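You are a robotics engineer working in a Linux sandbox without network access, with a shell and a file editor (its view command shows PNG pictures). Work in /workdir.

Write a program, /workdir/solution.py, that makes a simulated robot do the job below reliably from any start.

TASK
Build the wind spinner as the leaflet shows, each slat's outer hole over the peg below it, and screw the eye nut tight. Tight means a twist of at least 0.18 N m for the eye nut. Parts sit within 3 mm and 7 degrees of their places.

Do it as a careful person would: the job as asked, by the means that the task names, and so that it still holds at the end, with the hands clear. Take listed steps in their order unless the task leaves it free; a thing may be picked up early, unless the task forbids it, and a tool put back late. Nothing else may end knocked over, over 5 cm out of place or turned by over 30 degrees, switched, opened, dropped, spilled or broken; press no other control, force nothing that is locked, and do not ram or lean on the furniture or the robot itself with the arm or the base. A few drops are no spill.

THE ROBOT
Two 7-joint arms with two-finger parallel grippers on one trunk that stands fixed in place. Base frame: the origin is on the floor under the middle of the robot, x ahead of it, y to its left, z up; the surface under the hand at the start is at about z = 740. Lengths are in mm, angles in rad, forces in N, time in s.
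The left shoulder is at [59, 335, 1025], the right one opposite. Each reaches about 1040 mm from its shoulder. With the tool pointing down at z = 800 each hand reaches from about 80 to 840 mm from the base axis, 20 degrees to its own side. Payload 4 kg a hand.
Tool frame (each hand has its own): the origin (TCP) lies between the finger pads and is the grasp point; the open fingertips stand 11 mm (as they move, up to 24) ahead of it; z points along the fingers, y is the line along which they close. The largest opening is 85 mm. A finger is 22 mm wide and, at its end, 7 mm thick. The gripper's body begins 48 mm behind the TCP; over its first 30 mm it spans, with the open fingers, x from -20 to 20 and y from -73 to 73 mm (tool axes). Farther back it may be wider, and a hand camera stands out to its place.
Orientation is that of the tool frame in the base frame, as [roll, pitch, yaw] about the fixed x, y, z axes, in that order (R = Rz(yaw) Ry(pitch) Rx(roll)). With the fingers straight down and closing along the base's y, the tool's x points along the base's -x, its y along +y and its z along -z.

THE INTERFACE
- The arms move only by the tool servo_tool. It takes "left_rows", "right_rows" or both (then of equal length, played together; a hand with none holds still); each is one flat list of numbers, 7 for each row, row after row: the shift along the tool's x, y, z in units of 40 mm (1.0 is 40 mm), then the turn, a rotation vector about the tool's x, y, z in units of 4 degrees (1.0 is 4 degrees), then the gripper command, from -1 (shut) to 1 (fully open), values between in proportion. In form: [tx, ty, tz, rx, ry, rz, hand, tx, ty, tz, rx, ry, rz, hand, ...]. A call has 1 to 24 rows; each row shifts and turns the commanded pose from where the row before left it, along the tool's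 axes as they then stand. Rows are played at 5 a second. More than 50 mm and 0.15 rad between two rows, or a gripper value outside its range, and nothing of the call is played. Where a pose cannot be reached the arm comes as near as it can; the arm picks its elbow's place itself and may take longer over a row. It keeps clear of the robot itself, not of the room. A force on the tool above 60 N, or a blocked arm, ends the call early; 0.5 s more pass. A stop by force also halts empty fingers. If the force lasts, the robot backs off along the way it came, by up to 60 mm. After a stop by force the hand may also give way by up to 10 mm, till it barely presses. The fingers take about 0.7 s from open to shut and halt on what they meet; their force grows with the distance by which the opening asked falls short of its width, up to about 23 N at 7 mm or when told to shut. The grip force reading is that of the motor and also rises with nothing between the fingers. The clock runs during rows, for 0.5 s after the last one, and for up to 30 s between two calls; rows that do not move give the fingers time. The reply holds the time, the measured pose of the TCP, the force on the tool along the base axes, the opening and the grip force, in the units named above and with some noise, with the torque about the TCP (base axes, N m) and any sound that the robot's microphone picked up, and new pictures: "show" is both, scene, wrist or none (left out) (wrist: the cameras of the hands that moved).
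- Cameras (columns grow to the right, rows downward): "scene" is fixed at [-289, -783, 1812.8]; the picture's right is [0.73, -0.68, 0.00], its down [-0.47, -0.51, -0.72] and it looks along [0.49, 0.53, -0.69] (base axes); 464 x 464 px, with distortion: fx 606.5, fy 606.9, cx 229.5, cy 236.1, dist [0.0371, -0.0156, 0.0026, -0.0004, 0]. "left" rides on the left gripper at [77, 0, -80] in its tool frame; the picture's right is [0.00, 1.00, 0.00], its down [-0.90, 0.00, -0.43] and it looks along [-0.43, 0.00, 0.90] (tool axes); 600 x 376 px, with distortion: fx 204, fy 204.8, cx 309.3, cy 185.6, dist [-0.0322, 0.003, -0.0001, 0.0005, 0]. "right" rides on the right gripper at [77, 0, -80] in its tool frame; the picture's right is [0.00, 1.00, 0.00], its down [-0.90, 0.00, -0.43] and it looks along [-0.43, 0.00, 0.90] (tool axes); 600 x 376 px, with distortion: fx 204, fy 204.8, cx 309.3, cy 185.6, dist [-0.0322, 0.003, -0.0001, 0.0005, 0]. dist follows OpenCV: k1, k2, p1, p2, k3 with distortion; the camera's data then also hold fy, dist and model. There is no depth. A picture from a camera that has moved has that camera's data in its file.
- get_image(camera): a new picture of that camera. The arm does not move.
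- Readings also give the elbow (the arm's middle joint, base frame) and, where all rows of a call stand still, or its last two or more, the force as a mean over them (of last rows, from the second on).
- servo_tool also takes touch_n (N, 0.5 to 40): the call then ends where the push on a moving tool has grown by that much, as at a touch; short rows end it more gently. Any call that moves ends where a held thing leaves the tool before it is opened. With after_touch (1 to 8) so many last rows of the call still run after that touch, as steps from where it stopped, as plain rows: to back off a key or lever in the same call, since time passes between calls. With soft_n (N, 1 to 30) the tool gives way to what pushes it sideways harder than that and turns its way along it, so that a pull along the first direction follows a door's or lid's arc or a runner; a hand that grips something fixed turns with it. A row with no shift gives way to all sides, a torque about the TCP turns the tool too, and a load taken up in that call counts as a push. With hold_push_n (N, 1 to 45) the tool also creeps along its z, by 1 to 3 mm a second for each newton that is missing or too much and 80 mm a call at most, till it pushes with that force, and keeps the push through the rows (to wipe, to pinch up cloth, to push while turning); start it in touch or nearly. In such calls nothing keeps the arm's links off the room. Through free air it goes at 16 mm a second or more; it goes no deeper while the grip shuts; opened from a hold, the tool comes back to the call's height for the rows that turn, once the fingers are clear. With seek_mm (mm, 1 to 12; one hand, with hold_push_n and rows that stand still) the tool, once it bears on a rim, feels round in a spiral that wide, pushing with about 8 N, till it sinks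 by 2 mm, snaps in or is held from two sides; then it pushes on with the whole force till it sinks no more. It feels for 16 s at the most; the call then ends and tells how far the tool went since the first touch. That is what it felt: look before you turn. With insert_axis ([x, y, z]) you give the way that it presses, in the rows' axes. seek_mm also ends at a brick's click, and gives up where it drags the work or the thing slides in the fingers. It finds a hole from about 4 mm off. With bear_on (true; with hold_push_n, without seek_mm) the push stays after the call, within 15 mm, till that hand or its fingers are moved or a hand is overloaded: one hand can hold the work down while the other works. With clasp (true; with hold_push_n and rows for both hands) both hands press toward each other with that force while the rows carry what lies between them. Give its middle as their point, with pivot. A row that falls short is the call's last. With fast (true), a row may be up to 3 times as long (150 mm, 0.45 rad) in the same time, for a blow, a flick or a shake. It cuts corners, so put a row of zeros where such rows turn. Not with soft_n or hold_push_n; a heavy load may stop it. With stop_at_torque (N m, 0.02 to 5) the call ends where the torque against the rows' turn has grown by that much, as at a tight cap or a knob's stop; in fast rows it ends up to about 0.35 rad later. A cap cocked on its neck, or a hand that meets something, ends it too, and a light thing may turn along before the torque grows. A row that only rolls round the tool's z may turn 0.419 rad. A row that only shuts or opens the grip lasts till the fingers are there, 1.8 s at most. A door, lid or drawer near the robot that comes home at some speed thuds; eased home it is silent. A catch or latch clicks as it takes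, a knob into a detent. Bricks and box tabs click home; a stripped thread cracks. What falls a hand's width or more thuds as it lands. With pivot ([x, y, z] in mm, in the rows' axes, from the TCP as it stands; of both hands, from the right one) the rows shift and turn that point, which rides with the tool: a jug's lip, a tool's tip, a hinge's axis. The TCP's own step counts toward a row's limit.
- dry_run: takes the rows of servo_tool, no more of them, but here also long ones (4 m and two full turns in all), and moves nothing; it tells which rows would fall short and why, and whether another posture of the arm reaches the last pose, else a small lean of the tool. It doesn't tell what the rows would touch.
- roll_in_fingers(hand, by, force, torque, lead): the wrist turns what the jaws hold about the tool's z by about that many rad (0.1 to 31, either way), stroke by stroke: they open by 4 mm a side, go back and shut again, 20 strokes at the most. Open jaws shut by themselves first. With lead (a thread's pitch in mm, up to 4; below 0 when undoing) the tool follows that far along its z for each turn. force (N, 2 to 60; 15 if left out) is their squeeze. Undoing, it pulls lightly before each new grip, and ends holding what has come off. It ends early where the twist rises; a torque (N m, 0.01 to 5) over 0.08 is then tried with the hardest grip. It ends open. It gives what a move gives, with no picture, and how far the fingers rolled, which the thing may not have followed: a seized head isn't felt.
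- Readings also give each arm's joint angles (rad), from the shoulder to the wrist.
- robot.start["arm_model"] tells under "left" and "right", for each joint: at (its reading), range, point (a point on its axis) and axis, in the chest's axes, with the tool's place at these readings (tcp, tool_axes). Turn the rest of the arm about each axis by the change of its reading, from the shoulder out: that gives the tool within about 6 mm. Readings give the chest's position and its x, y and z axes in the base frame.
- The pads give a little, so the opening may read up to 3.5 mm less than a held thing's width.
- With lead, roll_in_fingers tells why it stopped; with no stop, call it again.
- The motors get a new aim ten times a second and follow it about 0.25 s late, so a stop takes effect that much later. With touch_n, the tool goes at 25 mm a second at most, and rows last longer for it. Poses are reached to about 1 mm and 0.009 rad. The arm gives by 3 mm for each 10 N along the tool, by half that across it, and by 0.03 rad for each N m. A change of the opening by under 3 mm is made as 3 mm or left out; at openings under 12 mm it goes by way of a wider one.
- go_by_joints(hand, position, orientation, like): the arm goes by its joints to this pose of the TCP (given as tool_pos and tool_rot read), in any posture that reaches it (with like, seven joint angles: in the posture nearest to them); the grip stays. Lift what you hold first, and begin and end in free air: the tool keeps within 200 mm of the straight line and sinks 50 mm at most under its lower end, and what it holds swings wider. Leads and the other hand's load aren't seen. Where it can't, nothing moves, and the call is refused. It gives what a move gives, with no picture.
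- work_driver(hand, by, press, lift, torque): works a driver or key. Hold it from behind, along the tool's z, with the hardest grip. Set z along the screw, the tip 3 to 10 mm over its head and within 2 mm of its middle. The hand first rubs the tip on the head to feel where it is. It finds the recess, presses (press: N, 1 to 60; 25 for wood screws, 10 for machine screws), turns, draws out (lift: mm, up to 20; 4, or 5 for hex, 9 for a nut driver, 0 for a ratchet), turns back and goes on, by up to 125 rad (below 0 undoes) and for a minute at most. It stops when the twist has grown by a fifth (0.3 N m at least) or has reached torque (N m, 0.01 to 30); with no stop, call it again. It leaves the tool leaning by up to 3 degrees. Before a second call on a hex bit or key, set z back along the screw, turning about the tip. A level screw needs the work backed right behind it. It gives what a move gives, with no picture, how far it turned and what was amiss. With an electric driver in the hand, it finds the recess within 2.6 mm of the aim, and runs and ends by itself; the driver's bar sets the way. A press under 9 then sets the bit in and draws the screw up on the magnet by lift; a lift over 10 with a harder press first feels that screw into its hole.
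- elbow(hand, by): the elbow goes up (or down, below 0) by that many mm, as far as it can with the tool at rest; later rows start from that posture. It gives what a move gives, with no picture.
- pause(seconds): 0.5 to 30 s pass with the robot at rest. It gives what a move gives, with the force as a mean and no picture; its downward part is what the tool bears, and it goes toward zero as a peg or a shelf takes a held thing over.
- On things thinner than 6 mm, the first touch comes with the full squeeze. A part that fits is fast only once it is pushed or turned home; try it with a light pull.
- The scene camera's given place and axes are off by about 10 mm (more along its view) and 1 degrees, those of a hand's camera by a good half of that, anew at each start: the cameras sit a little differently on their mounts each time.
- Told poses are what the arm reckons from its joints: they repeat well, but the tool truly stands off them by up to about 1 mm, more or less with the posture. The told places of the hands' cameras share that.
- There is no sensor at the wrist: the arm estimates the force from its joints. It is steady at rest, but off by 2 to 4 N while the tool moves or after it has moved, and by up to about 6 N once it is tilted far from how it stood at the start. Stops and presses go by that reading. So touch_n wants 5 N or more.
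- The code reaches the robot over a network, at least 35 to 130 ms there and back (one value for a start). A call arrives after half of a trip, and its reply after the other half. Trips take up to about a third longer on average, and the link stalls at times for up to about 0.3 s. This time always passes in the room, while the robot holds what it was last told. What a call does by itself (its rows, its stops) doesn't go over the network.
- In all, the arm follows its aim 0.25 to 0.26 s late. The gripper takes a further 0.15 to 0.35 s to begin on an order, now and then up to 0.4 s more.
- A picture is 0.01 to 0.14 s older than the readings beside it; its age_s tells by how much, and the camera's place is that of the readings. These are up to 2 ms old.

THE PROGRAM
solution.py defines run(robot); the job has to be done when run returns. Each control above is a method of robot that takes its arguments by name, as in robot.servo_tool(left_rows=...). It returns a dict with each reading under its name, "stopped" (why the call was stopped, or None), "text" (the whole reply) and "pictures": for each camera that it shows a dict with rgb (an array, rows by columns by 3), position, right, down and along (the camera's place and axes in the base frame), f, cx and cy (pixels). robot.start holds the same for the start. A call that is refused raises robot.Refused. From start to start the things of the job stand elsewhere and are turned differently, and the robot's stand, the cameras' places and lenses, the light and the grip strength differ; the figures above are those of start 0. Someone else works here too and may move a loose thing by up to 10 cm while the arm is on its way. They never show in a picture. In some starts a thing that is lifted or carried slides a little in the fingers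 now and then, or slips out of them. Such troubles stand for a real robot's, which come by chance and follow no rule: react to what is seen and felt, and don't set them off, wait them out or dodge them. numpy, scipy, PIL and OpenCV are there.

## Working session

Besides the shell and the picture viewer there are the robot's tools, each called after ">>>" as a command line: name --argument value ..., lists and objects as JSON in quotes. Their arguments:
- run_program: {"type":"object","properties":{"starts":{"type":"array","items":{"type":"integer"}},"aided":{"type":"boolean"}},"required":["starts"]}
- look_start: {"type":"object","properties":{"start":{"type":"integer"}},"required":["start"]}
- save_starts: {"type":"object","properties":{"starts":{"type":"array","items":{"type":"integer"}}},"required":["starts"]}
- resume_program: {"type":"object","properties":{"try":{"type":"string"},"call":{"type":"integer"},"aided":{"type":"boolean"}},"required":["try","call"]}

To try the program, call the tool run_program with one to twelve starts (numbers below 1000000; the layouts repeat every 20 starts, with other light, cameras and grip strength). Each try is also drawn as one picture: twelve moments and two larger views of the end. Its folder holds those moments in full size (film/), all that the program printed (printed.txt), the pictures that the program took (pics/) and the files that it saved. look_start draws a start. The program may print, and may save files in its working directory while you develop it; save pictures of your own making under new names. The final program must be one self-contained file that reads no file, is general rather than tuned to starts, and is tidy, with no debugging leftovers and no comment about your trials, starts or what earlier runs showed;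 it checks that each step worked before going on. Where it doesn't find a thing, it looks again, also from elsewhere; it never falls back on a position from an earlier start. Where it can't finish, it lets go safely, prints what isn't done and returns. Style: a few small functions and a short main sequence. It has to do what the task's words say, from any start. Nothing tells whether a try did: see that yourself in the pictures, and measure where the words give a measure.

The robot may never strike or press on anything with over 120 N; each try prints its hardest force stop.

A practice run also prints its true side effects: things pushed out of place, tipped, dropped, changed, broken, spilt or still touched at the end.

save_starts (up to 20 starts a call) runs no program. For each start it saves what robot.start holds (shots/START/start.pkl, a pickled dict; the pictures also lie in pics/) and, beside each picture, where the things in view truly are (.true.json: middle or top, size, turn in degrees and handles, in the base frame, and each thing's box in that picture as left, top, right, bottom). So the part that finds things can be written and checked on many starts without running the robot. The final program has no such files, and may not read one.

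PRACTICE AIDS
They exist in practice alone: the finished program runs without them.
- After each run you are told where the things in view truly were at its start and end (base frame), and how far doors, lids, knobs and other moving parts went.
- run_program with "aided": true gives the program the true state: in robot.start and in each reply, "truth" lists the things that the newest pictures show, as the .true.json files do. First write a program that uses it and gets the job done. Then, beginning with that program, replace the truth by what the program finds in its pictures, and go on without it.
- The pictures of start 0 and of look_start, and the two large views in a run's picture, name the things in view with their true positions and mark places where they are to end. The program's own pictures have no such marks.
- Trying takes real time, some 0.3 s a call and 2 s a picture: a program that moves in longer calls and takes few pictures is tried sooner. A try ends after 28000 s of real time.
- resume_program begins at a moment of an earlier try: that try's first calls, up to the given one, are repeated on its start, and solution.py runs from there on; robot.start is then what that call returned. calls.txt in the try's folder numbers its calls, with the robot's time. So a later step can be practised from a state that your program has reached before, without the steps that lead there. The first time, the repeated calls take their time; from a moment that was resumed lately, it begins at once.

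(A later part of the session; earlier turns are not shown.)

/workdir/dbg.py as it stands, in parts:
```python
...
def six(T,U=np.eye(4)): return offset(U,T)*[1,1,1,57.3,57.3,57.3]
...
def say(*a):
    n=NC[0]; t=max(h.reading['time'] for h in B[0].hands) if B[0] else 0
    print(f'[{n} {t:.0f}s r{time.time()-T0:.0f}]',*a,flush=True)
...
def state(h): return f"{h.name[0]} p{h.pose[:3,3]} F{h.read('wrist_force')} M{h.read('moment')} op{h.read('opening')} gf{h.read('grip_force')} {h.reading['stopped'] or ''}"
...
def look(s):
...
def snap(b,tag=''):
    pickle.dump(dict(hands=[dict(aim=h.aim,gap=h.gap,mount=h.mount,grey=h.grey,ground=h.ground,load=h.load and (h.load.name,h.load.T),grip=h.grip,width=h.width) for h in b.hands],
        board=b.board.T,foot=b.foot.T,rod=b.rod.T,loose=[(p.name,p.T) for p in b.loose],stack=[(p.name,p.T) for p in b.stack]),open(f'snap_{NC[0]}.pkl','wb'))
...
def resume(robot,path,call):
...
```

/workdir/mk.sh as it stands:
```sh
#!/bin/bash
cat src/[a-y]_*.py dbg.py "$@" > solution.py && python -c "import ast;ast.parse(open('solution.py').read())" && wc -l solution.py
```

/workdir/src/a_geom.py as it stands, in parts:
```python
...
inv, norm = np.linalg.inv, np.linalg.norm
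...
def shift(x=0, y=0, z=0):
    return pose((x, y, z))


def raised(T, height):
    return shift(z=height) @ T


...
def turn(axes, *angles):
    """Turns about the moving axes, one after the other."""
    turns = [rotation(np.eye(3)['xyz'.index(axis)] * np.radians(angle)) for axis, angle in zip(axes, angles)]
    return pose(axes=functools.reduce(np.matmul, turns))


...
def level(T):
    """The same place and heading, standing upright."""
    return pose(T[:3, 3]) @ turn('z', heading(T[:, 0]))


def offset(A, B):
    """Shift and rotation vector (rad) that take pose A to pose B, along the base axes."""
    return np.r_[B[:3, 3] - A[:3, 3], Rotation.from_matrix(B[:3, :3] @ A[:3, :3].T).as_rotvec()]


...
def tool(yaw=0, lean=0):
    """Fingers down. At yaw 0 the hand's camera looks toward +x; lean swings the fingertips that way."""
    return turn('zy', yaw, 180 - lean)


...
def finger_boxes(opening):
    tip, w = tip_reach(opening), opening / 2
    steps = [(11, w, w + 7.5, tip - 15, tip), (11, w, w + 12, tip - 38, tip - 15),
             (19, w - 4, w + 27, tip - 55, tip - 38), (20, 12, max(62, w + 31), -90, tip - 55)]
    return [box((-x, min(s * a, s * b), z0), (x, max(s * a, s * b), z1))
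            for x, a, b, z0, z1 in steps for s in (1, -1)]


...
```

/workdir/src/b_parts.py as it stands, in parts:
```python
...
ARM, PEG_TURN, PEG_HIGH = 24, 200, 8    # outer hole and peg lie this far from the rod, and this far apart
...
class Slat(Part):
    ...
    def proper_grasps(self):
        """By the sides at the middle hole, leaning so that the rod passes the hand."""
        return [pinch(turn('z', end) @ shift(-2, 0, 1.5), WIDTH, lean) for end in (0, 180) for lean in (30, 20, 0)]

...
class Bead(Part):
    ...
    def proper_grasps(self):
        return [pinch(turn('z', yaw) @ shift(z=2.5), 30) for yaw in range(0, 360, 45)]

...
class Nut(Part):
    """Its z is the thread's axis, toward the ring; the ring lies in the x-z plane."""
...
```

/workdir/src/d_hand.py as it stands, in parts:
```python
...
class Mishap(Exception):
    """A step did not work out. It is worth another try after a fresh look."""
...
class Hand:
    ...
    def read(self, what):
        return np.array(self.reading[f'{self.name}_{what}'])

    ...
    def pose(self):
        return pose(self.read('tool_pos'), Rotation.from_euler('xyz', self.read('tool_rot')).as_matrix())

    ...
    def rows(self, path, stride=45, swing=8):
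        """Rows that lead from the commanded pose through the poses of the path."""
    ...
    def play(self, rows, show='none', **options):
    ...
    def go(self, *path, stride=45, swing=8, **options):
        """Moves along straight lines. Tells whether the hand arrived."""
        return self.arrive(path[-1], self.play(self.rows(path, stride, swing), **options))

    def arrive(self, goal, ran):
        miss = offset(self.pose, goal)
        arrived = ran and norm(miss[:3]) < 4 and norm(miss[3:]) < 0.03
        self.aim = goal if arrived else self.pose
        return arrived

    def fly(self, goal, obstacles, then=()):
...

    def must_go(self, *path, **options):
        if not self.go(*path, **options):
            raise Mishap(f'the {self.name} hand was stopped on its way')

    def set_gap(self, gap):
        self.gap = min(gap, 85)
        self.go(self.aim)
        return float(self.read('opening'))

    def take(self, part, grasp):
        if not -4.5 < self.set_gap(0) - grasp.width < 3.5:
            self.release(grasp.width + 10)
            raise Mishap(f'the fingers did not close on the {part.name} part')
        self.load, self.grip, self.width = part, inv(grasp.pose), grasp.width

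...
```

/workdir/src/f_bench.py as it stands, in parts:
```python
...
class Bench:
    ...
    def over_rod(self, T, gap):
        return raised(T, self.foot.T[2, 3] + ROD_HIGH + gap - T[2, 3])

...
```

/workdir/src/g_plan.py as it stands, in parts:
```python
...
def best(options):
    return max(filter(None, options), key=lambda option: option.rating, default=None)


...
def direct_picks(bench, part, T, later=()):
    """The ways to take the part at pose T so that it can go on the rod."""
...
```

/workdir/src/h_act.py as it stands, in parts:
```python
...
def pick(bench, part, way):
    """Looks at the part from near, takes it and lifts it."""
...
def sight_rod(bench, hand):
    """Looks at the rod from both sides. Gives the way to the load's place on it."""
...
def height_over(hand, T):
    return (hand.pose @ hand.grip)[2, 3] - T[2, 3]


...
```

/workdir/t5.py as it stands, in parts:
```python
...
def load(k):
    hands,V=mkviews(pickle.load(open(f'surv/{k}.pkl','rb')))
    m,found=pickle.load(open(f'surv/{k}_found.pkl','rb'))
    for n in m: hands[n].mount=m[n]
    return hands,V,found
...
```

```bash
cd /workdir && python - <<'E'
import re
def sub(f,a,b):
    s=open(f).read(); assert a in s,(f,a); open(f,'w').write(s.replace(a,b))
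sub('src/a_geom.py',"""    steps = [(11, w, w + 7.5, tip - 15, tip), (11, w, w + 12, tip - 38, tip - 15),
             (19, w - 4, w + 27, tip - 55, tip - 38), (20, 12, max(62, w + 31), -90, tip - 55)]
""","""    steps = [(11, w, w + 7.2, tip - 7, tip), (11, w, w + 14.5, tip - 39, tip - 7),
             (17, w - 4, w + 34, tip - 55, tip - 39), (20, 12, max(62, w + 37), -90, tip - 55)]
""")
sub('src/d_hand.py','''        """Moves along straight lines. Tells whether the hand arrived."""
        return self.arrive(path[-1], self.play(self.rows(path, stride, swing), **options))

    def arrive(self, goal, ran):
        miss = offset(self.pose, goal)
        arrived = ran and norm(miss[:3]) < 4 and norm(miss[3:]) < 0.03
        self.aim = goal if arrived else self.pose
        return arrived
''','''        """Moves along straight lines. Tells whether the hand arrived."""
        return self.arrive(path[-1], self.play(self.rows(path, stride, swing), **options))

    def arrive(self, goal, ran):
        miss = offset(self.pose, goal)
        self.aim = goal if ran and norm(miss[:3]) < 8 else self.pose
        return ran and norm(miss[:3]) < 4 and norm(miss[3:]) < 0.03
''')
sub('src/d_hand.py','''    def must_go(self, *path, **options):
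        if not self.go(*path, **options):
            raise Mishap(f'the {self.name} hand was stopped on its way')
''','''    def must_go(self, *path):
        """Moves through free air, and makes up for what the last touch has shifted the commanded pose."""
        self.go(*path)
        if not self.reading['stopped'] and 1.5 < norm(offset(self.pose, path[-1])[:3]) < 8:
            self.aim = self.pose
            self.go(path[-1])
        miss = offset(self.pose, path[-1])
        if norm(miss[:3]) > 4 or norm(miss[3:]) > 0.03:
            raise Mishap(f'the {self.name} hand was stopped on its way')

    def feel(self, goal, force, stride=3):
        """Moves on till the hand meets something, then eases off. Tells how far from the goal it got stuck."""
        self.go(goal, stride=stride, touch_n=force)
        short = norm(offset(self.pose, goal)[:3])
        if short > 1.5:
            self.go(self.pose)
        return short
''')
E
grep -n "must_go(.*=" src/*.py
```

```text
src/h_act.py:31:    hand.must_go(at @ shift(z=-30))
src/h_act.py:32:    hand.must_go(at, stride=5, touch_n=10)
src/h_act.py:34:    hand.must_go(way.lift, touch_n=15)
src/h_act.py:42:    hand.must_go(hand.aim @ shift(z=-HOVER))
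src/h_act.py:76:    taker.must_go(at @ shift(z=-35))
src/h_act.py:77:    taker.must_go(at, stride=5, touch_n=10)
src/h_act.py:80:    giver.must_go(giver.aim @ shift(z=-HOVER - 40))
src/h_act.py:102:    hand.must_go(way.lift @ shift(y=-70))
```

```bash
cd /workdir && cat > ed.py <<'E'
def sub(f,a,b):
    f=f if '/' in f or f.endswith('.py') else __import__('glob').glob(f'/workdir/src/{f}_*.py')[0]
    s=open(f).read(); assert s.count(a)==1,(f,s.count(a),a); open(f,'w').write(s.replace(a,b))
E
python - <<'E'
from ed import sub
sub('d','''        if short > 1.5:
            self.go(self.pose)''','''        if norm(offset(self.pose, self.aim)[:3]) > 1.5:
            self.go(self.pose)''')
sub('d','''    def take(self, part, grasp):
        if not''','''    def take(self, part, grasp):
        """Feels its way over the part and grips it."""
        at = part.T @ grasp.pose
        self.must_go(at @ shift(z=-30))
        if self.feel(at, 9, stride=5) > 5:
            raise Mishap(f'the fingers do not get round the {part.name} part')
        if not''')
sub('d',"self.load, self.grip, self.width = part, inv(grasp.pose), grasp.width","self.load, self.grip, self.width = part, inv(self.pose) @ part.T, grasp.width\n        self.grip[1, 3] = inv(grasp.pose)[1, 3]")
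sub('h','''    part.T, at = seen.T, seen.T @ grasp.pose
    hand.set_gap(way.opening)
    hand.must_go(at @ shift(z=-30))
    hand.must_go(at, stride=5, touch_n=10)
    hand.take(part, grasp)
    hand.must_go(way.lift, touch_n=15)
''','''    part.T = seen.T
    hand.set_gap(way.opening)
    hand.take(part, grasp)
    if hand.feel(way.lift, 15, stride=45) > 4:
        raise Mishap(f'the {part.name} part does not come up')
''')
sub('h','''    at = giver.pose @ giver.grip @ grasp.pose
''','''    part.T = giver.pose @ giver.grip
    at = part.T @ grasp.pose
''')
sub('h','''    taker.must_go(at @ shift(z=-35))
    taker.must_go(at, stride=5, touch_n=10)
''','')
sub('h',"hand.go(raised(at, -4), stride=3, touch_n=7)","hand.feel(raised(at, -4), 7)")
sub('h',"hand.go(raised(top, -8) @ inv(hand.grip), stride=2, touch_n=10)","hand.feel(raised(top, -8) @ inv(hand.grip), 10, stride=2)")
sub('h',"""        hand.go(raised(at, min(PEG_HIGH + 3, height_over(hand, seat) + 4)), touch_n=12)
        hand.go(raised(at, -3), stride=2, touch_n=12)
""","""        hand.feel(raised(at, min(PEG_HIGH + 3, height_over(hand, seat) + 4)), 12, stride=45)
        hand.feel(raised(at, -3), 12, stride=2)
""")
E
cat > x_res.py <<'E'
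def _run(robot):
    b=resume(robot,'/workdir/runs/017_start0',399)
    nut=b.loose[0]; way=best(direct_picks(b,nut,nut.T)); pick(b,nut,way); h=way.hand
    way=sight_rod(b,h); seat=way.T
    say('grip',h.grip[:3,3],six(h.grip,turn('y',180)),'q',h.read('joint angles'))
    top=b.over_rod(seat,0)
    back=np.degrees(h.read('joint angles')[6]+2.6)
    h.must_go(raised(top,5)@inv(h.grip))
    h.must_go(*[raised(top,5)@turn('z',back*k/4)@inv(h.grip) for k in range(1,5)])
    top=top@turn('z',back)
    snap(b); pickle.dump((top,seat),open('top.pkl','wb'))
    h.feel(raised(top,-8)@inv(h.grip),7,stride=1.5); say('touch',height_over(h,top),state(h),h.read('joint angles'))
    for k in range(10):
        ran=h.play([[0,0,0,0,0,2.5,-1]]*3,hold_push_n=5,stop_at_torque=0.3); say('turn',round(height_over(h,top),2),state(h),h.read('joint angles')[6])
    print(h.reading['text'])
    h.aim=h.pose
    h.go(raised(h.aim,5),stride=1,touch_n=6); say('pull',round(height_over(h,top),2),state(h))
    h.look()
E
./mk.sh x_res.py
```

```text
1527 solution.py
```

>>> resume_program --try "017_start0" --call 399

```text
start 0: the program ran to its end; ended at 912 s after 31 calls; force stops 0; side effects: spinner eye is still touched; picture: runs/023_start0/film.png
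truly, at the start (base frame, mm): spinner rod middle [387.0, -35.0, 845.0], turned 86.0 degrees; blue slat middle [309.0, 307.0, 765.0], turned 113.0 degrees; green slat middle [266.0, -340.0, 765.0], turned 90.0 degrees; yellow slat middle [326.0, 170.0, 765.0], turned -90.0 degrees; orange slat middle [449.0, -449.0, 765.0], turned -10.0 degrees; red slat middle [386.0, 180.0, 765.0], turned 90.0 degrees; red slat middle [326.0, -340.0, 765.0], turned -90.0 degrees; orange slat middle [270.0, 174.0, 765.0], turned 81.0 degrees; yellow slat middle [506.0, -330.0, 765.0], turned 90.0 degrees; green slat middle [493.0, 251.0, 765.0], turned -48.0 degrees; blue slat middle [386.0, -320.0, 765.0], turned -90.0 degrees; pine bead middle [506.0, 120.0, 764.0], turned -90.0 degrees; eye nut middle [300.0, 26.0, 764.0], turned 140.0 degrees; wind spinner leaflet middle [648.0, -80.0, 873.0], turned -90.0 degrees; grey work board middle [386.0, -80.0, 747.0], turned -90.0 degrees
truly, at the end (base frame, mm): spinner rod middle [389.0, -37.0, 845.0], turned 77.0 degrees; blue slat middle [389.0, -38.0, 904.0], turned 78.0 degrees; green slat middle [389.0, -38.0, 891.0], turned -121.0 degrees; yellow slat middle [389.0, -37.0, 814.0], turned 117.0 degrees; orange slat middle [389.0, -37.0, 865.0], turned -162.0 degrees; red slat middle [389.0, -36.0, 839.0], turned 158.0 degrees; red slat middle [389.0, -37.0, 852.0], turned -3.0 degrees; orange slat middle [389.0, -37.0, 826.0], turned -42.0 degrees; yellow slat middle [388.0, -37.0, 878.0], turned 38.0 degrees; green slat middle [390.0, -37.0, 801.0], turned -83.0 degrees; blue slat middle [390.0, -37.0, 788.0], turned 78.0 degrees; pine bead middle [389.0, -38.0, 916.0], turned 10.0 degrees; eye nut middle [388.0, -37.0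, 953.0], turned -19.0 degrees; grey work board middle [386.0, -80.0, 747.0], turned -90.0 degrees; wind spinner leaflet middle [648.0, -80.0, 873.0], turned -90.0 degrees; scrap tray middle [408.0, 810.0, 752.0], turned -90.0 degrees
rce on the tool changed by as much as was asked; the commanded pose now lies on the row's line, as far along as the tool got [ 0.61  0.39 -0.17  1.62  0.08  1.14 -0.75]
[419 898s r735] turn 0.47 r p[389.3 -34.4 974.2] F[-1.9 -1.2  4.3] M[-0.01 -0.35  0.03] op6.8 gf23.1  -1.234
[420 900s r744] turn 0.47 r p[389.  -34.4 974.2] F[-2.9 -0.3  4.1] M[ 0.12 -0.57 -0.02] op6.8 gf22.8  -1.716
[421 901s r753] turn 0.38 r p[388.6 -34.4 974.1] F[-2.2 -0.7  4.2] M[-0.16 -0.38  0.04] op6.8 gf22.7  -2.197
[422 902s r762] turn 0.38 r p[388.7 -34.8 974.1] F[-1.7 -0.6  3.7] M[-0.08 -0.26  0.06] op6.8 gf23.1  -2.679
[423 904s r773] turn 0.48 r p[388.8 -34.5 974.2] F[-2.4 -0.5  7.8] M[-0.04 -0.38  0.08] op6.8 gf22.8  -3.084
[424 905s r783] turn -2.92 r p[387.6 -34.3 970.8] F[-2.4 -1.9  0.2] M[-0.01 -0.17 -0.01] op6.8 gf22.2  -3.081
[425 906s r795] turn -2.51 r p[390.2 -35.4 971.2] F[1.3 2.6 3.9] M[-0.46 -0.64 -0.03] op6.8 gf22.4  -3.081
[426 907s r802] turn -2.41 r p[389.4 -36.  971.3] F[1.1 3.5 3.4] M[-0.41 -0.66 -0.03] op6.8 gf22.7  -3.061
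[427 908s r808] turn -2.51 r p[389.4 -36.  971.2] F[1.1 3.5 3.5] M[-0.41 -0.66 -0.05] op6.8 gf22.8  -3.061
[428 909s r815] turn -2.51 r p[389.4 -36.  971.2] F[1.1 3.5 3.5] M[-0.41 -0.64 -0.04] op6.8 gf22.4  -3.061
time: 908.9
left_tool_pos: [380.1, 519.7, 1060.0]
left_tool_rot: [3.142, 0.0, -1.051]
left_wrist_force: [1.1, 0.1, 0.1]
left_moment: [0.14, 0.3, -0.07]
left_opening: 84.9
left_grip_force: 0.0
left_joint angles: [-0.529, 0.157, 0.012, 1.641, -0.002, 1.344, 1.592]
left_elbow: [113.8, 368.0, 1440.0]
right_tool_pos: [389.4, -36.0, 971.2]
right_tool_rot: [3.135, 0.016, 2.824]
right_wrist_force: [1.1, 3.5, 3.5]
right_moment: [-0.41, -0.64, -0.04]
right_opening: 6.8
right_grip_force: 22.4
right_joint angles: [1.447, 1.286, 2.121, 1.67, -1.197, 2.047, -3.061]
right_elbow: [125.2, 70.2, 1138.0]
right hand out of reach, approached as far as the arm can: row 1 (row 1: joint 6, 7 at its end (1 is at the shoulder); short by 0.0 mm and 0.175 rad)
right joints allow a turn about the tool's z of: [0.0, -6.283]
chest position: [0.0, 0.1, 1025.0]
chest axes: [[1.0, 0.0, 0.0], [0.0, 1.0, 0.0], [0.0, 0.0, 1.0]]
[429 911s r829] pull -2.72 r p[388.2 -37.2 971. ] F[-2.   3.8 -1.7] M[-0.49 -0.67 -0.01] op6.8 gf22.5 stopped in row 5 (right hand): the force on the tool changed by as much as was asked; the commanded pose now lies on the row's line, as far along as the tool got
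[430 912s r836]    look 3 inhand [-7.39 -0.2  -1.24  0.89  0.18  0.1 ] ag 0.67
```

```bash
cd /workdir && head -12 runs/023_start0/printed.txt | cut -c1-250; cut -c1-250 runs/023_start0/trace.txt | sed -n 10,34p
```

```text
[399 864s r693]   pick nut [ 465.67 -199.27  754.33] h-134.1 t0.0 right lean 0 w6.4 op22.4 r9.9
[409 880s r707]   picked; hover fix [ 0.61  0.23 -0.11  0.08 -0.04 -1.09] r p[ 465.4 -199.5  990.3] F[-3.2  0.4 -1.6] M[-0.08 -0.48  0.07] op6.8 gf23.3 
[413 890s r714]    look 1 inhand [ 0.89 -0.34  0.43  0.09 -0.23  0.  ] ag 1.0
[415 892s r716]    look 2 inhand [-0.1   0.03 -0.04 -0.   -0.01  0.  ] ag 1.0
[415 892s r716]    follow True rod moved [0.54 0.36] rod-top [0. 0.] turn 0.0
[415 892s r716] grip [-0.9  -0.31 40.4 ] [-0.9  -0.31 40.4  -0.08 -0.28  0.19] q [ 0.74  0.51  0.04  1.33 -0.02  1.3  -1.63]
[418 897s r726] touch 0.3693900422748584 r p[388.8 -34.7 974.1] F[-2.6  0.3  0.9] M[-0.08 -0.43 -0.1 ] op6.8 gf23.2 stopped in row 7 (right hand): the force on the tool changed by as much as was asked; the commanded pose now lies on the row's line, a
[419 898s r735] turn 0.47 r p[389.3 -34.4 974.2] F[-1.9 -1.2  4.3] M[-0.01 -0.35  0.03] op6.8 gf23.1  -1.234
[420 900s r744] turn 0.47 r p[389.  -34.4 974.2] F[-2.9 -0.3  4.1] M[ 0.12 -0.57 -0.02] op6.8 gf22.8  -1.716
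[421 901s r753] turn 0.38 r p[388.6 -34.4 974.1] F[-2.2 -0.7  4.2] M[-0.16 -0.38  0.04] op6.8 gf22.7  -2.197
[422 902s r762] turn 0.38 r p[388.7 -34.8 974.1] F[-1.7 -0.6  3.7] M[-0.08 -0.26  0.06] op6.8 gf23.1  -2.679
[423 904s r773] turn 0.48 r p[388.8 -34.5 974.2] F[-2.4 -0.5  7.8] M[-0.04 -0.38  0.08] op6.8 gf22.8  -3.084
409 880.4 servo r n4  p[ 465.4 -199.5  990.3] r[179.9   0.   45. ] F[-3.2  0.4 -1.6] M[-0.08 -0.48  0.07] op6.8 gf23.3 q[ 0.28  0.33 -0.04  1.64  0.02  1.17  0.46] 
410 881.2 servo r n1  p[ 465.2 -199.6 1014.6] r[180.   0.  45.] F[-0.6  0.8 -2.3] M[-0.19 -0.17  0.  ] op6.8 gf23.0 q[ 0.28  0.31 -0.05  1.59  0.02  1.24  0.46] 
411 888.1 go_by r n0  p[ 331.2  -76.9 1014.9] r[-179.9    0.   -53. ] F[-2.6  0.3 -1.3] M[-0.01 -0.54  0.  ] op6.8 gf22.7 q[ 0.76  0.18  0.02  1.76 -0.    1.2  -1.67] 
412 888.8 servo r n1  p[330.7 -77.5 999.1] r[-179.9    0.   -53. ] F[-2.8  1.6  1.2] M[-0.18 -0.4  -0.01] op6.8 gf22.8 q[ 0.76  0.2   0.02  1.79 -0.    1.15 -1.67] 
413 889.6 servo r n1  p[330.7 -77.5 999.4] r[-179.9    0.   -53. ] F[-2.8  1.6  1.1] M[-0.18 -0.39 -0.01] op6.8 gf23.6 q[ 0.76  0.2   0.02  1.79 -0.    1.15 -1.67] 
414 891.0 servo r n4  p[443.5   6.3 998.8] r[-180.    -0.1  -52.9] F[-2.3  0.8  0.1] M[-0.15 -0.46 -0.09] op6.8 gf22.8 q[ 0.74  0.51  0.04  1.32 -0.02  1.3  -1.63] 
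415 891.7 servo r n1  p[443.3   6.5 999.2] r[-179.9   -0.1  -52.9] F[-2.1  0.7  0.3] M[-0.14 -0.42 -0.09] op6.8 gf22.4 q[ 0.74  0.51  0.04  1.33 -0.02  1.3  -1.63] 
416 892.8 servo r n2  p[387.3 -35.5 978.9] r[-179.8    0.   -53. ] F[-3.7  2.2 -0.6] M[-0.3  -0.49  0.02] op6.8 gf22.8 q[ 0.75  0.37  0.03  1.62 -0.01  1.15 -1.64] 
417 895.0 servo r n8  p[388.6 -34.7 978.5] r[-180.    -0.3    2.4] F[-1.1 -0.1 -0.4] M[ 0.04 -0.2  -0.06] op6.8 gf22.3 q[ 0.61  0.38 -0.17  1.61  0.07  1.15 -0.76] 
418 897.0 servo r n9 {'touch_n': 7} p[388.8 -34.7 974.1] r[-180.    -0.3    2.8] F[-2.6  0.3  0.9] M[-0.08 -0.43 -0.1 ] op6.8 gf23.2 q[ 0.61  0.39 -0.17  1.62  0.08  1.14 -0.75] stopped in row 7 (right hand): the force on the tool changed by as much 
   not arrived: miss [-0.36 -0.24 -8.37  0.05  0.   -0.22]
419 898.3 servo r n3 {'hold_push_n': 5, 'stop_at_torque': 0.3} p[389.3 -34.4 974.2] r[-179.6   -0.4  -27.4] F[-1.9 -1.2  4.3] M[-0.01 -0.35  0.03] op6.8 gf23.1 q[ 0.69  0.38 -0.06  1.63  0.03  1.13 -1.23] 
420 899.7 servo r n3 {'hold_push_n': 5, 'stop_at_torque': 0.3} p[389.  -34.4 974.2] r[-179.7   -0.1  -57.5] F[-2.9 -0.3  4.1] M[ 0.12 -0.57 -0.02] op6.8 gf22.8 q[ 0.77  0.38  0.05  1.63 -0.02  1.13 -1.72] 
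421 901.1 servo r n3 {'hold_push_n': 5, 'stop_at_torque': 0.3} p[388.6 -34.4 974.1] r[-179.7    0.1  -87.7] F[-2.2 -0.7  4.2] M[-0.16 -0.38  0.04] op6.8 gf22.7 q[ 0.85  0.38  0.17  1.63 -0.07  1.13 -2.2 ] 
422 902.4 servo r n3 {'hold_push_n': 5, 'stop_at_torque': 0.3} p[388.7 -34.8 974.1] r[-179.6    0.1 -117.5] F[-1.7 -0.6  3.7] M[-0.08 -0.26  0.06] op6.8 gf23.1 q[ 0.93  0.38  0.28  1.64 -0.11  1.14 -2.68] 
423 903.8 servo r n3 {'hold_push_n': 5, 'stop_at_torque': 0.3} p[388.8 -34.5 974.2] r[-180.     0.2 -147.5] F[-2.4 -0.5  7.8] M[-0.04 -0.38  0.08] op6.8 gf22.8 q[ 1.11  0.41  0.55  1.64 -0.23  1.16 -3.08] 
424 905.1 servo r n3 {'hold_push_n': 5, 'stop_at_torque': 0.3} p[387.6 -34.3 970.8] r[ 180.     0.2 -177.4] F[-2.4 -1.9  0.2] M[-0.01 -0.17 -0.01] op6.8 gf22.2 q[ 1.55  0.76  1.48  1.66 -0.77  1.44 -3.08] 
425 906.5 servo r n3 {'hold_push_n': 5, 'stop_at_torque': 0.3} p[390.2 -35.4 971.2] r[179.7   0.9 162.2] F[1.3 2.6 3.9] M[-0.46 -0.64 -0.03] op6.8 gf22.4 q[ 1.47  1.25  2.07  1.67 -1.17  1.99 -3.08] 
426 907.3 servo r n3 {'hold_push_n': 5, 'stop_at_torque': 0.3} p[389.4 -36.  971.3] r[179.6   0.9 161.9] F[1.1 3.5 3.4] M[-0.41 -0.66 -0.03] op6.8 gf22.7 q[ 1.45  1.29  2.12  1.67 -1.2   2.05 -3.06] 
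427 908.1 servo r n3 {'hold_push_n': 5, 'stop_at_torque': 0.3} p[389.4 -36.  971.2] r[179.6   0.9 161.8] F[1.1 3.5 3.5] M[-0.41 -0.66 -0.05] op6.8 gf22.8 q[ 1.45  1.29  2.12  1.67 -1.2   2.05 -3.06] 
428 908.9 servo r n3 {'hold_push_n': 5, 'stop_at_torque': 0.3} p[389.4 -36.  971.2] r[179.6   0.9 161.8] F[1.1 3.5 3.5] M[-0.41 -0.64 -0.04] op6.8 gf22.4 q[ 1.45  1.29  2.12  1.67 -1.2   2.05 -3.06] 
429 910.8 servo r n5 {'touch_n': 6} p[388.2 -37.2 971. ] r[179.8   0.3 161.4] F[-2.   3.8 -1.7] M[-0.49 -0.67 -0.01] op6.8 gf22.5 q[ 1.44  1.28  2.11  1.67 -1.19  2.05 -3.07] stopped in row 5 (right hand): the force on the tool changed by as much as 
   not arrived: miss [ 1.2   1.2   5.2  -0.04 -0.65  0.4 ]
430 911.6 servo r n1  p[388.2 -37.3 971. ] r[179.8   0.3 161.4] F[-1.9  3.9 -1.3] M[-0.46 -0.67  0.  ] op6.8 gf22.9 q[ 1.44  1.28  2.11  1.67 -1.19  2.05 -3.07] 
```

View /workdir/runs/023_start0/film.png

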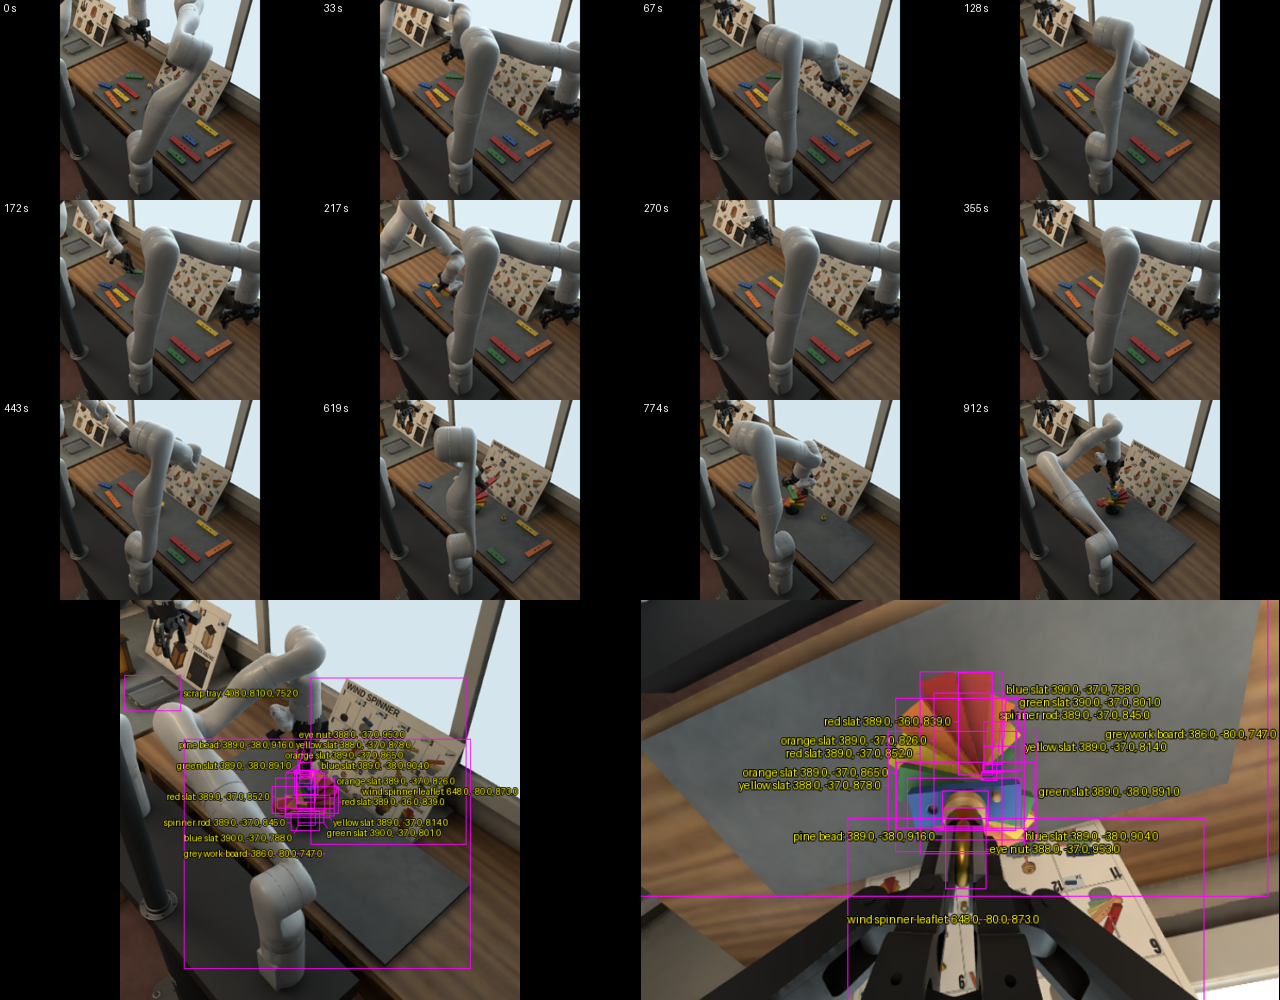

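```bash
cd /workdir && cat > x_res.py <<'E'
def _run(robot):
    b=resume(robot,'/workdir/runs/017_start0',399)
    nut=b.loose[0]; way=best(direct_picks(b,nut,nut.T)); pick(b,nut,way); h=way.hand
    way=sight_rod(b,h); seat=way.T
    say('grip',h.grip[:3,3],six(h.grip,turn('y',180)),'q',h.read('joint angles'))
    top=b.over_rod(seat,0)
    s=np.sign(h.arm.axis[6]@h.arm.tool[:3,2])
    back=np.degrees(s*h.read('joint angles')[6]+1.6)
    say('sense',s,'back',back)
    h.must_go(raised(top,5)@inv(h.grip))
    h.must_go(*[raised(top,5)@turn('z',back*k/4)@inv(h.grip) for k in range(1,5)])
    top=top@turn('z',back)
    h.feel(raised(top,-8)@inv(h.grip),7,stride=1.5); say('touch',height_over(h,top),state(h),h.read('joint angles'))
    snap(b); pickle.dump((top,seat),open('top.pkl','wb'))
    h.play([[0,0,0,0,0,0,-1]]*2,hold_push_n=6,seek_mm=3); say('seek',round(height_over(h,top),2),state(h)); print(h.reading['text'].split('\n')[-6:])
    for k in range(16):
        hgt=height_over(h,top)
        rows=[[0,0,0,0,0,22.5/4,-1]]*8 if hgt>-7.3 else [[0,0,0,0,0,7.5/4,-1]]*24
        ran=h.play(rows,hold_push_n=5 if k==0 else 15,stop_at_torque=0.25); say('turn',round(height_over(h,top),2),state(h),h.read('joint angles')[6])
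        if not ran: break
        h.play([[0,0,0,0,0,0,0.1]])
        h.play([[0,0,0,0,0,-22.5/4,0.1]]*8)
        h.play([[0,0,0,0,0,0,-1]]); say('  regrip',round(height_over(h,top),2),state(h))
    print(h.reading['text'])
E
./mk.sh x_res.py
```

```text
1533 solution.py
```

>>> resume_program --try "017_start0" --call 399

```text
start 0: the program ran to its end; ended at 960 s after 33 calls; force stops 0; side effects: spinner bead is still touched; picture: runs/024_start0/film.png
truly, at the start (base frame, mm): spinner rod middle [387.0, -35.0, 845.0], turned 86.0 degrees; blue slat middle [309.0, 307.0, 765.0], turned 113.0 degrees; green slat middle [266.0, -340.0, 765.0], turned 90.0 degrees; yellow slat middle [326.0, 170.0, 765.0], turned -90.0 degrees; orange slat middle [449.0, -449.0, 765.0], turned -10.0 degrees; red slat middle [386.0, 180.0, 765.0], turned 90.0 degrees; red slat middle [326.0, -340.0, 765.0], turned -90.0 degrees; orange slat middle [270.0, 174.0, 765.0], turned 81.0 degrees; yellow slat middle [506.0, -330.0, 765.0], turned 90.0 degrees; green slat middle [493.0, 251.0, 765.0], turned -48.0 degrees; blue slat middle [386.0, -320.0, 765.0], turned -90.0 degrees; pine bead middle [506.0, 120.0, 764.0], turned -90.0 degrees; eye nut middle [300.0, 26.0, 764.0], turned 140.0 degrees; wind spinner leaflet middle [648.0, -80.0, 873.0], turned -90.0 degrees; grey work board middle [386.0, -80.0, 747.0], turned -90.0 degrees
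truly, at the end (base frame, mm): spinner rod middle [387.0, -35.0, 845.0], turned 86.0 degrees; blue slat middle [387.0, -36.0, 904.0], turned 85.0 degrees; green slat middle [387.0, -36.0, 891.0], turned -114.0 degrees; yellow slat middle [387.0, -36.0, 813.0], turned 125.0 degrees; orange slat middle [387.0, -36.0, 865.0], turned -154.0 degrees; red slat middle [386.0, -35.0, 839.0], turned 166.0 degrees; red slat middle [387.0, -35.0, 852.0], turned 6.0 degrees; orange slat middle [387.0, -35.0, 826.0], turned -34.0 degrees; yellow slat middle [387.0, -36.0, 878.0], turned 46.0 degrees; green slat middle [387.0, -36.0, 800.0], turned -75.0 degrees; blue slat middle [387.0, -36.0, 787.0], turned 86.0 degrees; pine bead middle [387.0, -35.0, 915.0], turned -25.0 degrees; eye nut middle [387.0, -35.0, 951.0], turned 149.0 degrees; grey work board middle [386.0, -80.0, 747.0], turned -90.0 degrees; wind spinner leaflet middle [648.0, -80.0, 873.0], turned -90.0 degrees; scrap tray middle [408.0, 810.0, 752.0], turned -90.0 degrees
 by as much as was asked; the commanded pose now lies on the row's line, as far along as the tool got [ 0.25  0.48 -0.72  1.61  0.34  1.18  1.25]
[419 917s r149] seek -3.44 r p[387.1 -35.3 970.1] F[-1.5  1.4  6.4] M[-0.28 -0.52 -0.12] op6.8 gf23.5 
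['right_joint angles: [0.257, 0.475, -0.71, 1.621, 0.337, 1.166, 1.236]', 'right_elbow: [244.1, -289.0, 1401.0]', "right joints allow a turn about the tool's z of: [5.76, -2.618]", 'the right tool went since the first touch: [-0.5, -1.6, -3.6]', 'chest position: [0.0, 0.1, 1025.0]', 'chest axes: [[1.0, 0.0, 0.0], [0.0, 1.0, 0.0], [0.0, 0.0, 1.0]]']
[420 926s r210] turn -3.95 r p[386.9 -35.3 969.6] F[-0.8  3.   3.9] M[-0.36 -0.45  0.  ] op6.8 gf22.9  -1.571
[423 932s r226]   regrip -6.84 r p[386.9 -35.9 966.7] F[-0.7  1.7  2.4] M[-0.15 -0.43 -0.05] op6.8 gf22.7 
[424 940s r297] turn -7.55 r p[386.6 -35.1 966. ] F[-1.8 -1.  16.1] M[-0.16 -0.08  0.08] op6.8 gf23.0  -1.822
[427 946s r313]   regrip -16.14 r p[386.4 -36.1 957.4] F[-0.8  2.7  0.6] M[-0.21 -0.52  0.04] op23.9 gf22.9 
[428 952s r360] turn -22.75 r p[386.9 -35.5 950.8] F[-3.6  0.8 15.3] M[-0.44 -0.55  0.16] op22.0 gf22.6  -1.862
[431 958s r379]   regrip -29.84 r p[386.5 -36.3 943.7] F[-2.5  1.3 -0.6] M[-0.12 -0.75 -0.06] op27.6 gf22.8 
[432 958s r411]   stopped: servo_tool stopped in row 7 (right hand): the torque grew by the amount asked; the commanded pose is now the measured one
[432 960s r411] turn -35.35 r p[386.7 -35.2 938.2] F[-1.2  1.7  2.1] M[-0.34 -0.27  0.09] op27.9 gf22.7 stopped in row 7 (right hand): the torque grew by the amount asked; the commanded pose is now the measured one -0.042
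time: 960.2
left_tool_pos: [380.1, 519.7, 1060.0]
left_tool_rot: [3.142, 0.0, -1.051]
left_wrist_force: [0.1, -0.3, 1.1]
left_moment: [0.21, 0.01, -0.11]
left_opening: 84.9
left_grip_force: 0.0
left_joint angles: [-0.529, 0.157, 0.012, 1.641, -0.002, 1.344, 1.592]
left_elbow: [113.8, 368.0, 1440.0]
right_tool_pos: [386.7, -35.2, 938.2]
right_tool_rot: [3.138, 0.0, 1.517]
right_wrist_force: [-1.2, 1.7, 2.1]
right_moment: [-0.34, -0.27, 0.09]
right_opening: 27.9
right_grip_force: 22.7
right_joint angles: [-0.017, 0.902, -1.454, 1.67, 0.911, 1.417, -0.042]
right_elbow: [386.0, -347.2, 1290.9]
right joints allow a turn about the tool's z of: [4.887, -3.316]
chest position: [0.0, 0.1, 1025.0]
chest axes: [[1.0, 0.0, 0.0], [0.0, 1.0, 0.0], [0.0, 0.0, 1.0]]
stopped in row 7 (right hand): the torque grew by the amount asked; the commanded pose is now the measured one
```

```bash
cd /workdir && cut -c1-200 runs/024_start0/printed.txt | head -48
```

```text
[399 864s r1]   pick nut [ 465.67 -199.27  754.33] h-134.1 t0.0 right lean 0 w6.4 op22.4 r9.9
[409 880s r14]   picked; hover fix [ 0.67  0.19 -0.09  0.01 -0.04 -0.76] r p[ 465.2 -200.4  990.1] F[-2.8  1.1 -0.8] M[-0.17 -0.45  0.08] op6.8 gf23.3 
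[413 890s r21]    look 1 inhand [ 0.78 -0.46  0.64  0.11  0.05 -0.  ] ag 1.0
[415 892s r23]    look 2 inhand [ 0.04  0.29 -0.29 -0.07 -0.16  0.  ] ag 1.0
[415 892s r23]    follow True rod moved [0.49 0.25] rod-top [-0.  0.] turn 0.0
[415 892s r23] grip [-0.77 -0.16 40.22] [-0.77 -0.16 40.22 -0.08  0.08 -0.14] q [ 0.74  0.51  0.04  1.33 -0.02  1.3  -1.63]
[415 892s r23] sense -1.0 back 185.0653678272559
[418 900s r33] touch 0.25367178225280895 r p[387.5 -33.9 973.8] F[-1.6 -0.5  1.4] M[ 0.1  -0.29  0.05] op6.8 gf22.8 stopped in row 7 (right hand): the force on the tool changed by as much as was asked
[419 917s r149] seek -3.44 r p[387.1 -35.3 970.1] F[-1.5  1.4  6.4] M[-0.28 -0.52 -0.12] op6.8 gf23.5 
['right_joint angles: [0.257, 0.475, -0.71, 1.621, 0.337, 1.166, 1.236]', 'right_elbow: [244.1, -289.0, 1401.0]', "right joints allow a turn about the tool's z of: [5.76, -2.618]", 'the right tool wen
[420 926s r210] turn -3.95 r p[386.9 -35.3 969.6] F[-0.8  3.   3.9] M[-0.36 -0.45  0.  ] op6.8 gf22.9  -1.571
[423 932s r226]   regrip -6.84 r p[386.9 -35.9 966.7] F[-0.7  1.7  2.4] M[-0.15 -0.43 -0.05] op6.8 gf22.7 
[424 940s r297] turn -7.55 r p[386.6 -35.1 966. ] F[-1.8 -1.  16.1] M[-0.16 -0.08  0.08] op6.8 gf23.0  -1.822
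[427 946s r313]   regrip -16.14 r p[386.4 -36.1 957.4] F[-0.8  2.7  0.6] M[-0.21 -0.52  0.04] op23.9 gf22.9 
[428 952s r360] turn -22.75 r p[386.9 -35.5 950.8] F[-3.6  0.8 15.3] M[-0.44 -0.55  0.16] op22.0 gf22.6  -1.862
[431 958s r379]   regrip -29.84 r p[386.5 -36.3 943.7] F[-2.5  1.3 -0.6] M[-0.12 -0.75 -0.06] op27.6 gf22.8 
[432 958s r411]   stopped: servo_tool stopped in row 7 (right hand): the torque grew by the amount asked; the commanded pose is now the measured one
[432 960s r411] turn -35.35 r p[386.7 -35.2 938.2] F[-1.2  1.7  2.1] M[-0.34 -0.27  0.09] op27.9 gf22.7 stopped in row 7 (right hand): the torque grew by the amount asked; the commanded pose is now th
time: 960.2
left_tool_pos: [380.1, 519.7, 1060.0]
left_tool_rot: [3.142, 0.0, -1.051]
left_wrist_force: [0.1, -0.3, 1.1]
left_moment: [0.21, 0.01, -0.11]
left_opening: 84.9
left_grip_force: 0.0
left_joint angles: [-0.529, 0.157, 0.012, 1.641, -0.002, 1.344, 1.592]
left_elbow: [113.8, 368.0, 1440.0]
right_tool_pos: [386.7, -35.2, 938.2]
right_tool_rot: [3.138, 0.0, 1.517]
right_wrist_force: [-1.2, 1.7, 2.1]
right_moment: [-0.34, -0.27, 0.09]
right_opening: 27.9
right_grip_force: 22.7
right_joint angles: [-0.017, 0.902, -1.454, 1.67, 0.911, 1.417, -0.042]
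right_elbow: [386.0, -347.2, 1290.9]
right joints allow a turn about the tool's z of: [4.887, -3.316]
chest position: [0.0, 0.1, 1025.0]
chest axes: [[1.0, 0.0, 0.0], [0.0, 1.0, 0.0], [0.0, 0.0, 1.0]]
stopped in row 7 (right hand): the torque grew by the amount asked; the commanded pose is now the measured one
```

```bash
cd /workdir && cat > x_res.py <<'E'
def tr(h):
    return [t for t in h.reading.get('truth',[]) if 'nut' in t['name'] or 'rod' in t['name']] if isinstance(h.reading.get('truth'),list) else h.reading.get('truth')
def _run(robot):
    b=resume(robot,'/workdir/runs/024_start0',418); h=b.hands[1]
    top,seat=pickle.load(open('/workdir/runs/024_start0/top.pkl','rb'))
    for probe in [(0,0),(0,-1.4),(1.4,0),(-1.4,0),(0,1.4)]:
        h.must_go(raised(top@shift(*probe),3)@inv(h.grip))
        h.feel(raised(top@shift(*probe),-8)@inv(h.grip),7,stride=2); say('touch',probe,height_over(h,top),state(h))
        if height_over(h,top)<-2: break
        h.must_go(raised(top@shift(*probe),3)@inv(h.grip))
    N=level(h.pose@h.grip); hold=inv(h.grip)
    for k in range(16):
        hgt=height_over(h,top); press=3
        if hgt<-7.7: break
        ran=h.go(*[raised(N,-press-a/360)@turn('z',-a)@hold for a in (8,90,180)],swing=8.3,stop_at_torque=0.25); say('turn',round(height_over(h,top),2),state(h),h.read('joint angles')[6])
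        if not ran and h.reading['stopped']: break
        N=raised(N,-0.5); h.go(N@turn('z',180)@hold); h.set_gap(46)
        hold=Nut('nut',N).proper_grasps()[int(hold[0,0]>0)].pose
        h.play([[0,0,0,0,0,-22.5/4,46/42.5-1]]*8); h.aim=h.aim@turn('z',180); h.gap=46; h.go(N@hold)
        h.set_gap(0)
    h.go(h.aim,show='wrist'); print(tr(h))
    snap(b); pickle.dump((top,N,hold),open('top.pkl','wb')); say('end',state(h))
E
./mk.sh x_res.py
```

```text
1531 solution.py
```

>>> resume_program --try "024_start0" --call 19 --aided true

```text
start 0: the program ran to its end; ended at 53 s after 1 calls; force stops 0; side effects: none; picture: runs/025_start0/film.png
truly, at the start (base frame, mm): spinner rod middle [387.0, -35.0, 845.0], turned 86.0 degrees; blue slat middle [309.0, 307.0, 765.0], turned 113.0 degrees; green slat middle [266.0, -340.0, 765.0], turned 90.0 degrees; yellow slat middle [326.0, 170.0, 765.0], turned -90.0 degrees; orange slat middle [449.0, -449.0, 765.0], turned -10.0 degrees; red slat middle [386.0, 180.0, 765.0], turned 90.0 degrees; red slat middle [326.0, -340.0, 765.0], turned -90.0 degrees; orange slat middle [270.0, 174.0, 765.0], turned 81.0 degrees; yellow slat middle [506.0, -330.0, 765.0], turned 90.0 degrees; green slat middle [493.0, 251.0, 765.0], turned -48.0 degrees; blue slat middle [386.0, -320.0, 765.0], turned -90.0 degrees; pine bead middle [506.0, 120.0, 764.0], turned -90.0 degrees; eye nut middle [300.0, 26.0, 764.0], turned 140.0 degrees; wind spinner leaflet middle [648.0, -80.0, 873.0], turned -90.0 degrees; grey work board middle [386.0, -80.0, 747.0], turned -90.0 degrees
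truly, at the end (base frame, mm): spinner rod middle [387.0, -35.0, 845.0], turned 86.0 degrees; blue slat middle [309.0, 307.0, 765.0], turned 113.0 degrees; green slat middle [266.0, -340.0, 765.0], turned 90.0 degrees; yellow slat middle [326.0, 170.0, 765.0], turned -90.0 degrees; orange slat middle [449.0, -449.0, 765.0], turned -10.0 degrees; red slat middle [386.0, 180.0, 765.0], turned 90.0 degrees; red slat middle [326.0, -340.0, 765.0], turned -90.0 degrees; orange slat middle [270.0, 174.0, 765.0], turned 81.0 degrees; yellow slat middle [506.0, -330.0, 765.0], turned 90.0 degrees; green slat middle [493.0, 251.0, 765.0], turned -48.0 degrees; blue slat middle [386.0, -320.0, 765.0], turned -90.0 degrees; pine bead middle [506.0, 120.0, 764.0], turned -90.0 degrees; eye nut middle [300.0, 26.0, 764.0], turned 140.0 degrees; grey work board middle [386.0, -80.0, 747.0], turned -90.0 degrees; wind spinner leaflet middle [648.0, -80.0, 873.0], turned -90.0 degrees; scrap tray middle [408.0, 810.0, 752.0], turned -90.0 degrees
Traceback (most recent call last):
  File "solution.py", line 1507, in run
    try: _run(Counted(robot))
         ~~~~^^^^^^^^^^^^^^^^
  File "solution.py", line 1516, in _run
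    h.must_go(raised(top@shift(*probe),3)@inv(h.grip))
    ~~~~~~~~~^^^^^^^^^^^^^^^^^^^^^^^^^^^^^^^^^^^^^^^^^
  File "solution.py", line 713, in must_go
    raise Mishap(f'the {self.name} hand was stopped on its way')
<run_path>.Mishap: the right hand was stopped on its way
Traceback (most recent call last):
  File "solution.py", line 1507, in run
    try: _run(Counted(robot))
         ~~~~^^^^^^^^^^^^^^^^
  File "solution.py", line 1516, in _run
    h.must_go(raised(top@shift(*probe),3)@inv(h.grip))
    ~~~~~~~~~^^^^^^^^^^^^^^^^^^^^^^^^^^^^^^^^^^^^^^^^^
  File "solution.py", line 713, in must_go
    raise Mishap(f'the {self.name} hand was stopped on its way')
<run_path>.Mishap: the right hand was stopped on its way
```

>>> resume_program --try "024_start0" --call 418 --aided true

```text
start 0: the program ran to its end; ended at 1033 s after 63 calls; force stops 0; side effects: spinner eye is still touched; picture: runs/026_start0/film.png
truly, at the start (base frame, mm): spinner rod middle [387.0, -35.0, 845.0], turned 86.0 degrees; blue slat middle [309.0, 307.0, 765.0], turned 113.0 degrees; green slat middle [266.0, -340.0, 765.0], turned 90.0 degrees; yellow slat middle [326.0, 170.0, 765.0], turned -90.0 degrees; orange slat middle [449.0, -449.0, 765.0], turned -10.0 degrees; red slat middle [386.0, 180.0, 765.0], turned 90.0 degrees; red slat middle [326.0, -340.0, 765.0], turned -90.0 degrees; orange slat middle [270.0, 174.0, 765.0], turned 81.0 degrees; yellow slat middle [506.0, -330.0, 765.0], turned 90.0 degrees; green slat middle [493.0, 251.0, 765.0], turned -48.0 degrees; blue slat middle [386.0, -320.0, 765.0], turned -90.0 degrees; pine bead middle [506.0, 120.0, 764.0], turned -90.0 degrees; eye nut middle [300.0, 26.0, 764.0], turned 140.0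 degrees; wind spinner leaflet middle [648.0, -80.0, 873.0], turned -90.0 degrees; grey work board middle [386.0, -80.0, 747.0], turned -90.0 degrees
truly, at the end (base frame, mm): spinner rod middle [387.0, -35.0, 845.0], turned 85.0 degrees; blue slat middle [387.0, -35.0, 905.0], turned 85.0 degrees; green slat middle [387.0, -35.0, 892.0], turned -114.0 degrees; yellow slat middle [387.0, -35.0, 814.0], turned 124.0 degrees; orange slat middle [387.0, -35.0, 866.0], turned -155.0 degrees; red slat middle [387.0, -34.0, 840.0], turned 165.0 degrees; red slat middle [387.0, -34.0, 853.0], turned 5.0 degrees; orange slat middle [387.0, -35.0, 827.0], turned -35.0 degrees; yellow slat middle [387.0, -35.0, 879.0], turned 46.0 degrees; green slat middle [388.0, -35.0, 801.0], turned -76.0 degrees; blue slat middle [387.0, -35.0, 788.0], turned 85.0 degrees; pine bead middle [387.0, -35.0, 916.0], turned 18.0 degrees; eye nut middle [387.0, -35.0, 948.0], turned -48.0 degrees; grey work board middle [386.0, -80.0, 747.0], turned -90.0 degrees; wind spinner leaflet middle [648.0, -80.0, 873.0], turned -90.0 degrees; scrap tray middle [408.0, 810.0, 752.0], turned -90.0 degrees
[420 903s r55] touch (0, 0) -3.241882000617693 r p[387.2 -35.2 970.3] F[-0.6 -2.2  0. ] M[ 0.   -0.2   0.04] op6.8 gf22.6 stopped in row 6 (right hand): the force on the tool changed by as much as was asked; the commanded pose now lies on the row's line, as far along as the tool got
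[421 908s r94] turn -3.74 r p[387.2 -34.9 969.8] F[-6.   1.   1.7] M[-0.28 -0.73 -0.17] op6.8 gf23.0  -1.559
[427 922s r159] turn -2.65 r p[387.1 -34.8 970.9] F[-5.4  0.9  7.4] M[-0.31 -0.6   0.  ] op6.8 gf23.1  -1.869
[433 934s r213] turn -2.65 r p[387.1 -34.8 970.9] F[-3.6 -1.9  5.5] M[ 0.04 -0.38  0.  ] op6.8 gf22.8  -1.965
[439 947s r266] turn -3.05 r p[386.9 -34.4 970.5] F[-4.5 -0.1  7.6] M[-0.18 -0.45  0.01] op6.8 gf22.8  -1.976
[445 959s r321] turn -2.65 r p[386.9 -34.3 970.9] F[-4.3  1.4  6.4] M[-0.41 -0.43  0.04] op6.8 gf22.7  -2.004
[451 972s r373] turn -2.85 r p[387.2 -34.7 970.7] F[-1.7  3.   5.6] M[-0.39 -0.08  0.05] op6.8 gf22.5  -2.03
[457 985s r433] turn -2.94 r p[387.2 -34.3 970.6] F[-4.6  0.8  3.4] M[-0.15 -0.56  0.04] op6.8 gf22.2  -2.056
[463 998s r487] turn -2.54 r p[387.3 -33.9 971. ] F[-4.8  1.   7.6] M[-0.19 -0.52 -0.01] op6.8 gf22.5  -2.063
[469 1012s r552] turn -2.64 r p[387.3 -34.3 970.9] F[-3.8  1.1  6.7] M[-0.25 -0.54 -0.08] op6.8 gf22.5  -2.089
[475 1024s r608] turn -2.64 r p[387.  -34.2 970.9] F[-1.   0.6  5.4] M[-0.07 -0.07  0.06] op6.8 gf23.8  -2.121
[{'name': 'spinner rod', 'centre': [387.0, -35.0, 845.0], 'size': [80.0, 80.0, 179.0], 'yaw': 85.0, 'tilt': 0, 'foot_top_z': [755.0, 935.0]}, {'name': 'eye nut', 'centre': [387.0, -35.0, 948.0], 'size': [36.0, 24.0, 44.0], 'yaw': -48.0, 'tilt': 0, 'foot_top_z': [926.0, 970.0]}]
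[481 1033s r638] end r p[388.4 -37.4 963.3] F[-0.2  3.8  1.6] M[-0.36 -0.45 -0.01] op6.8 gf22.8
```

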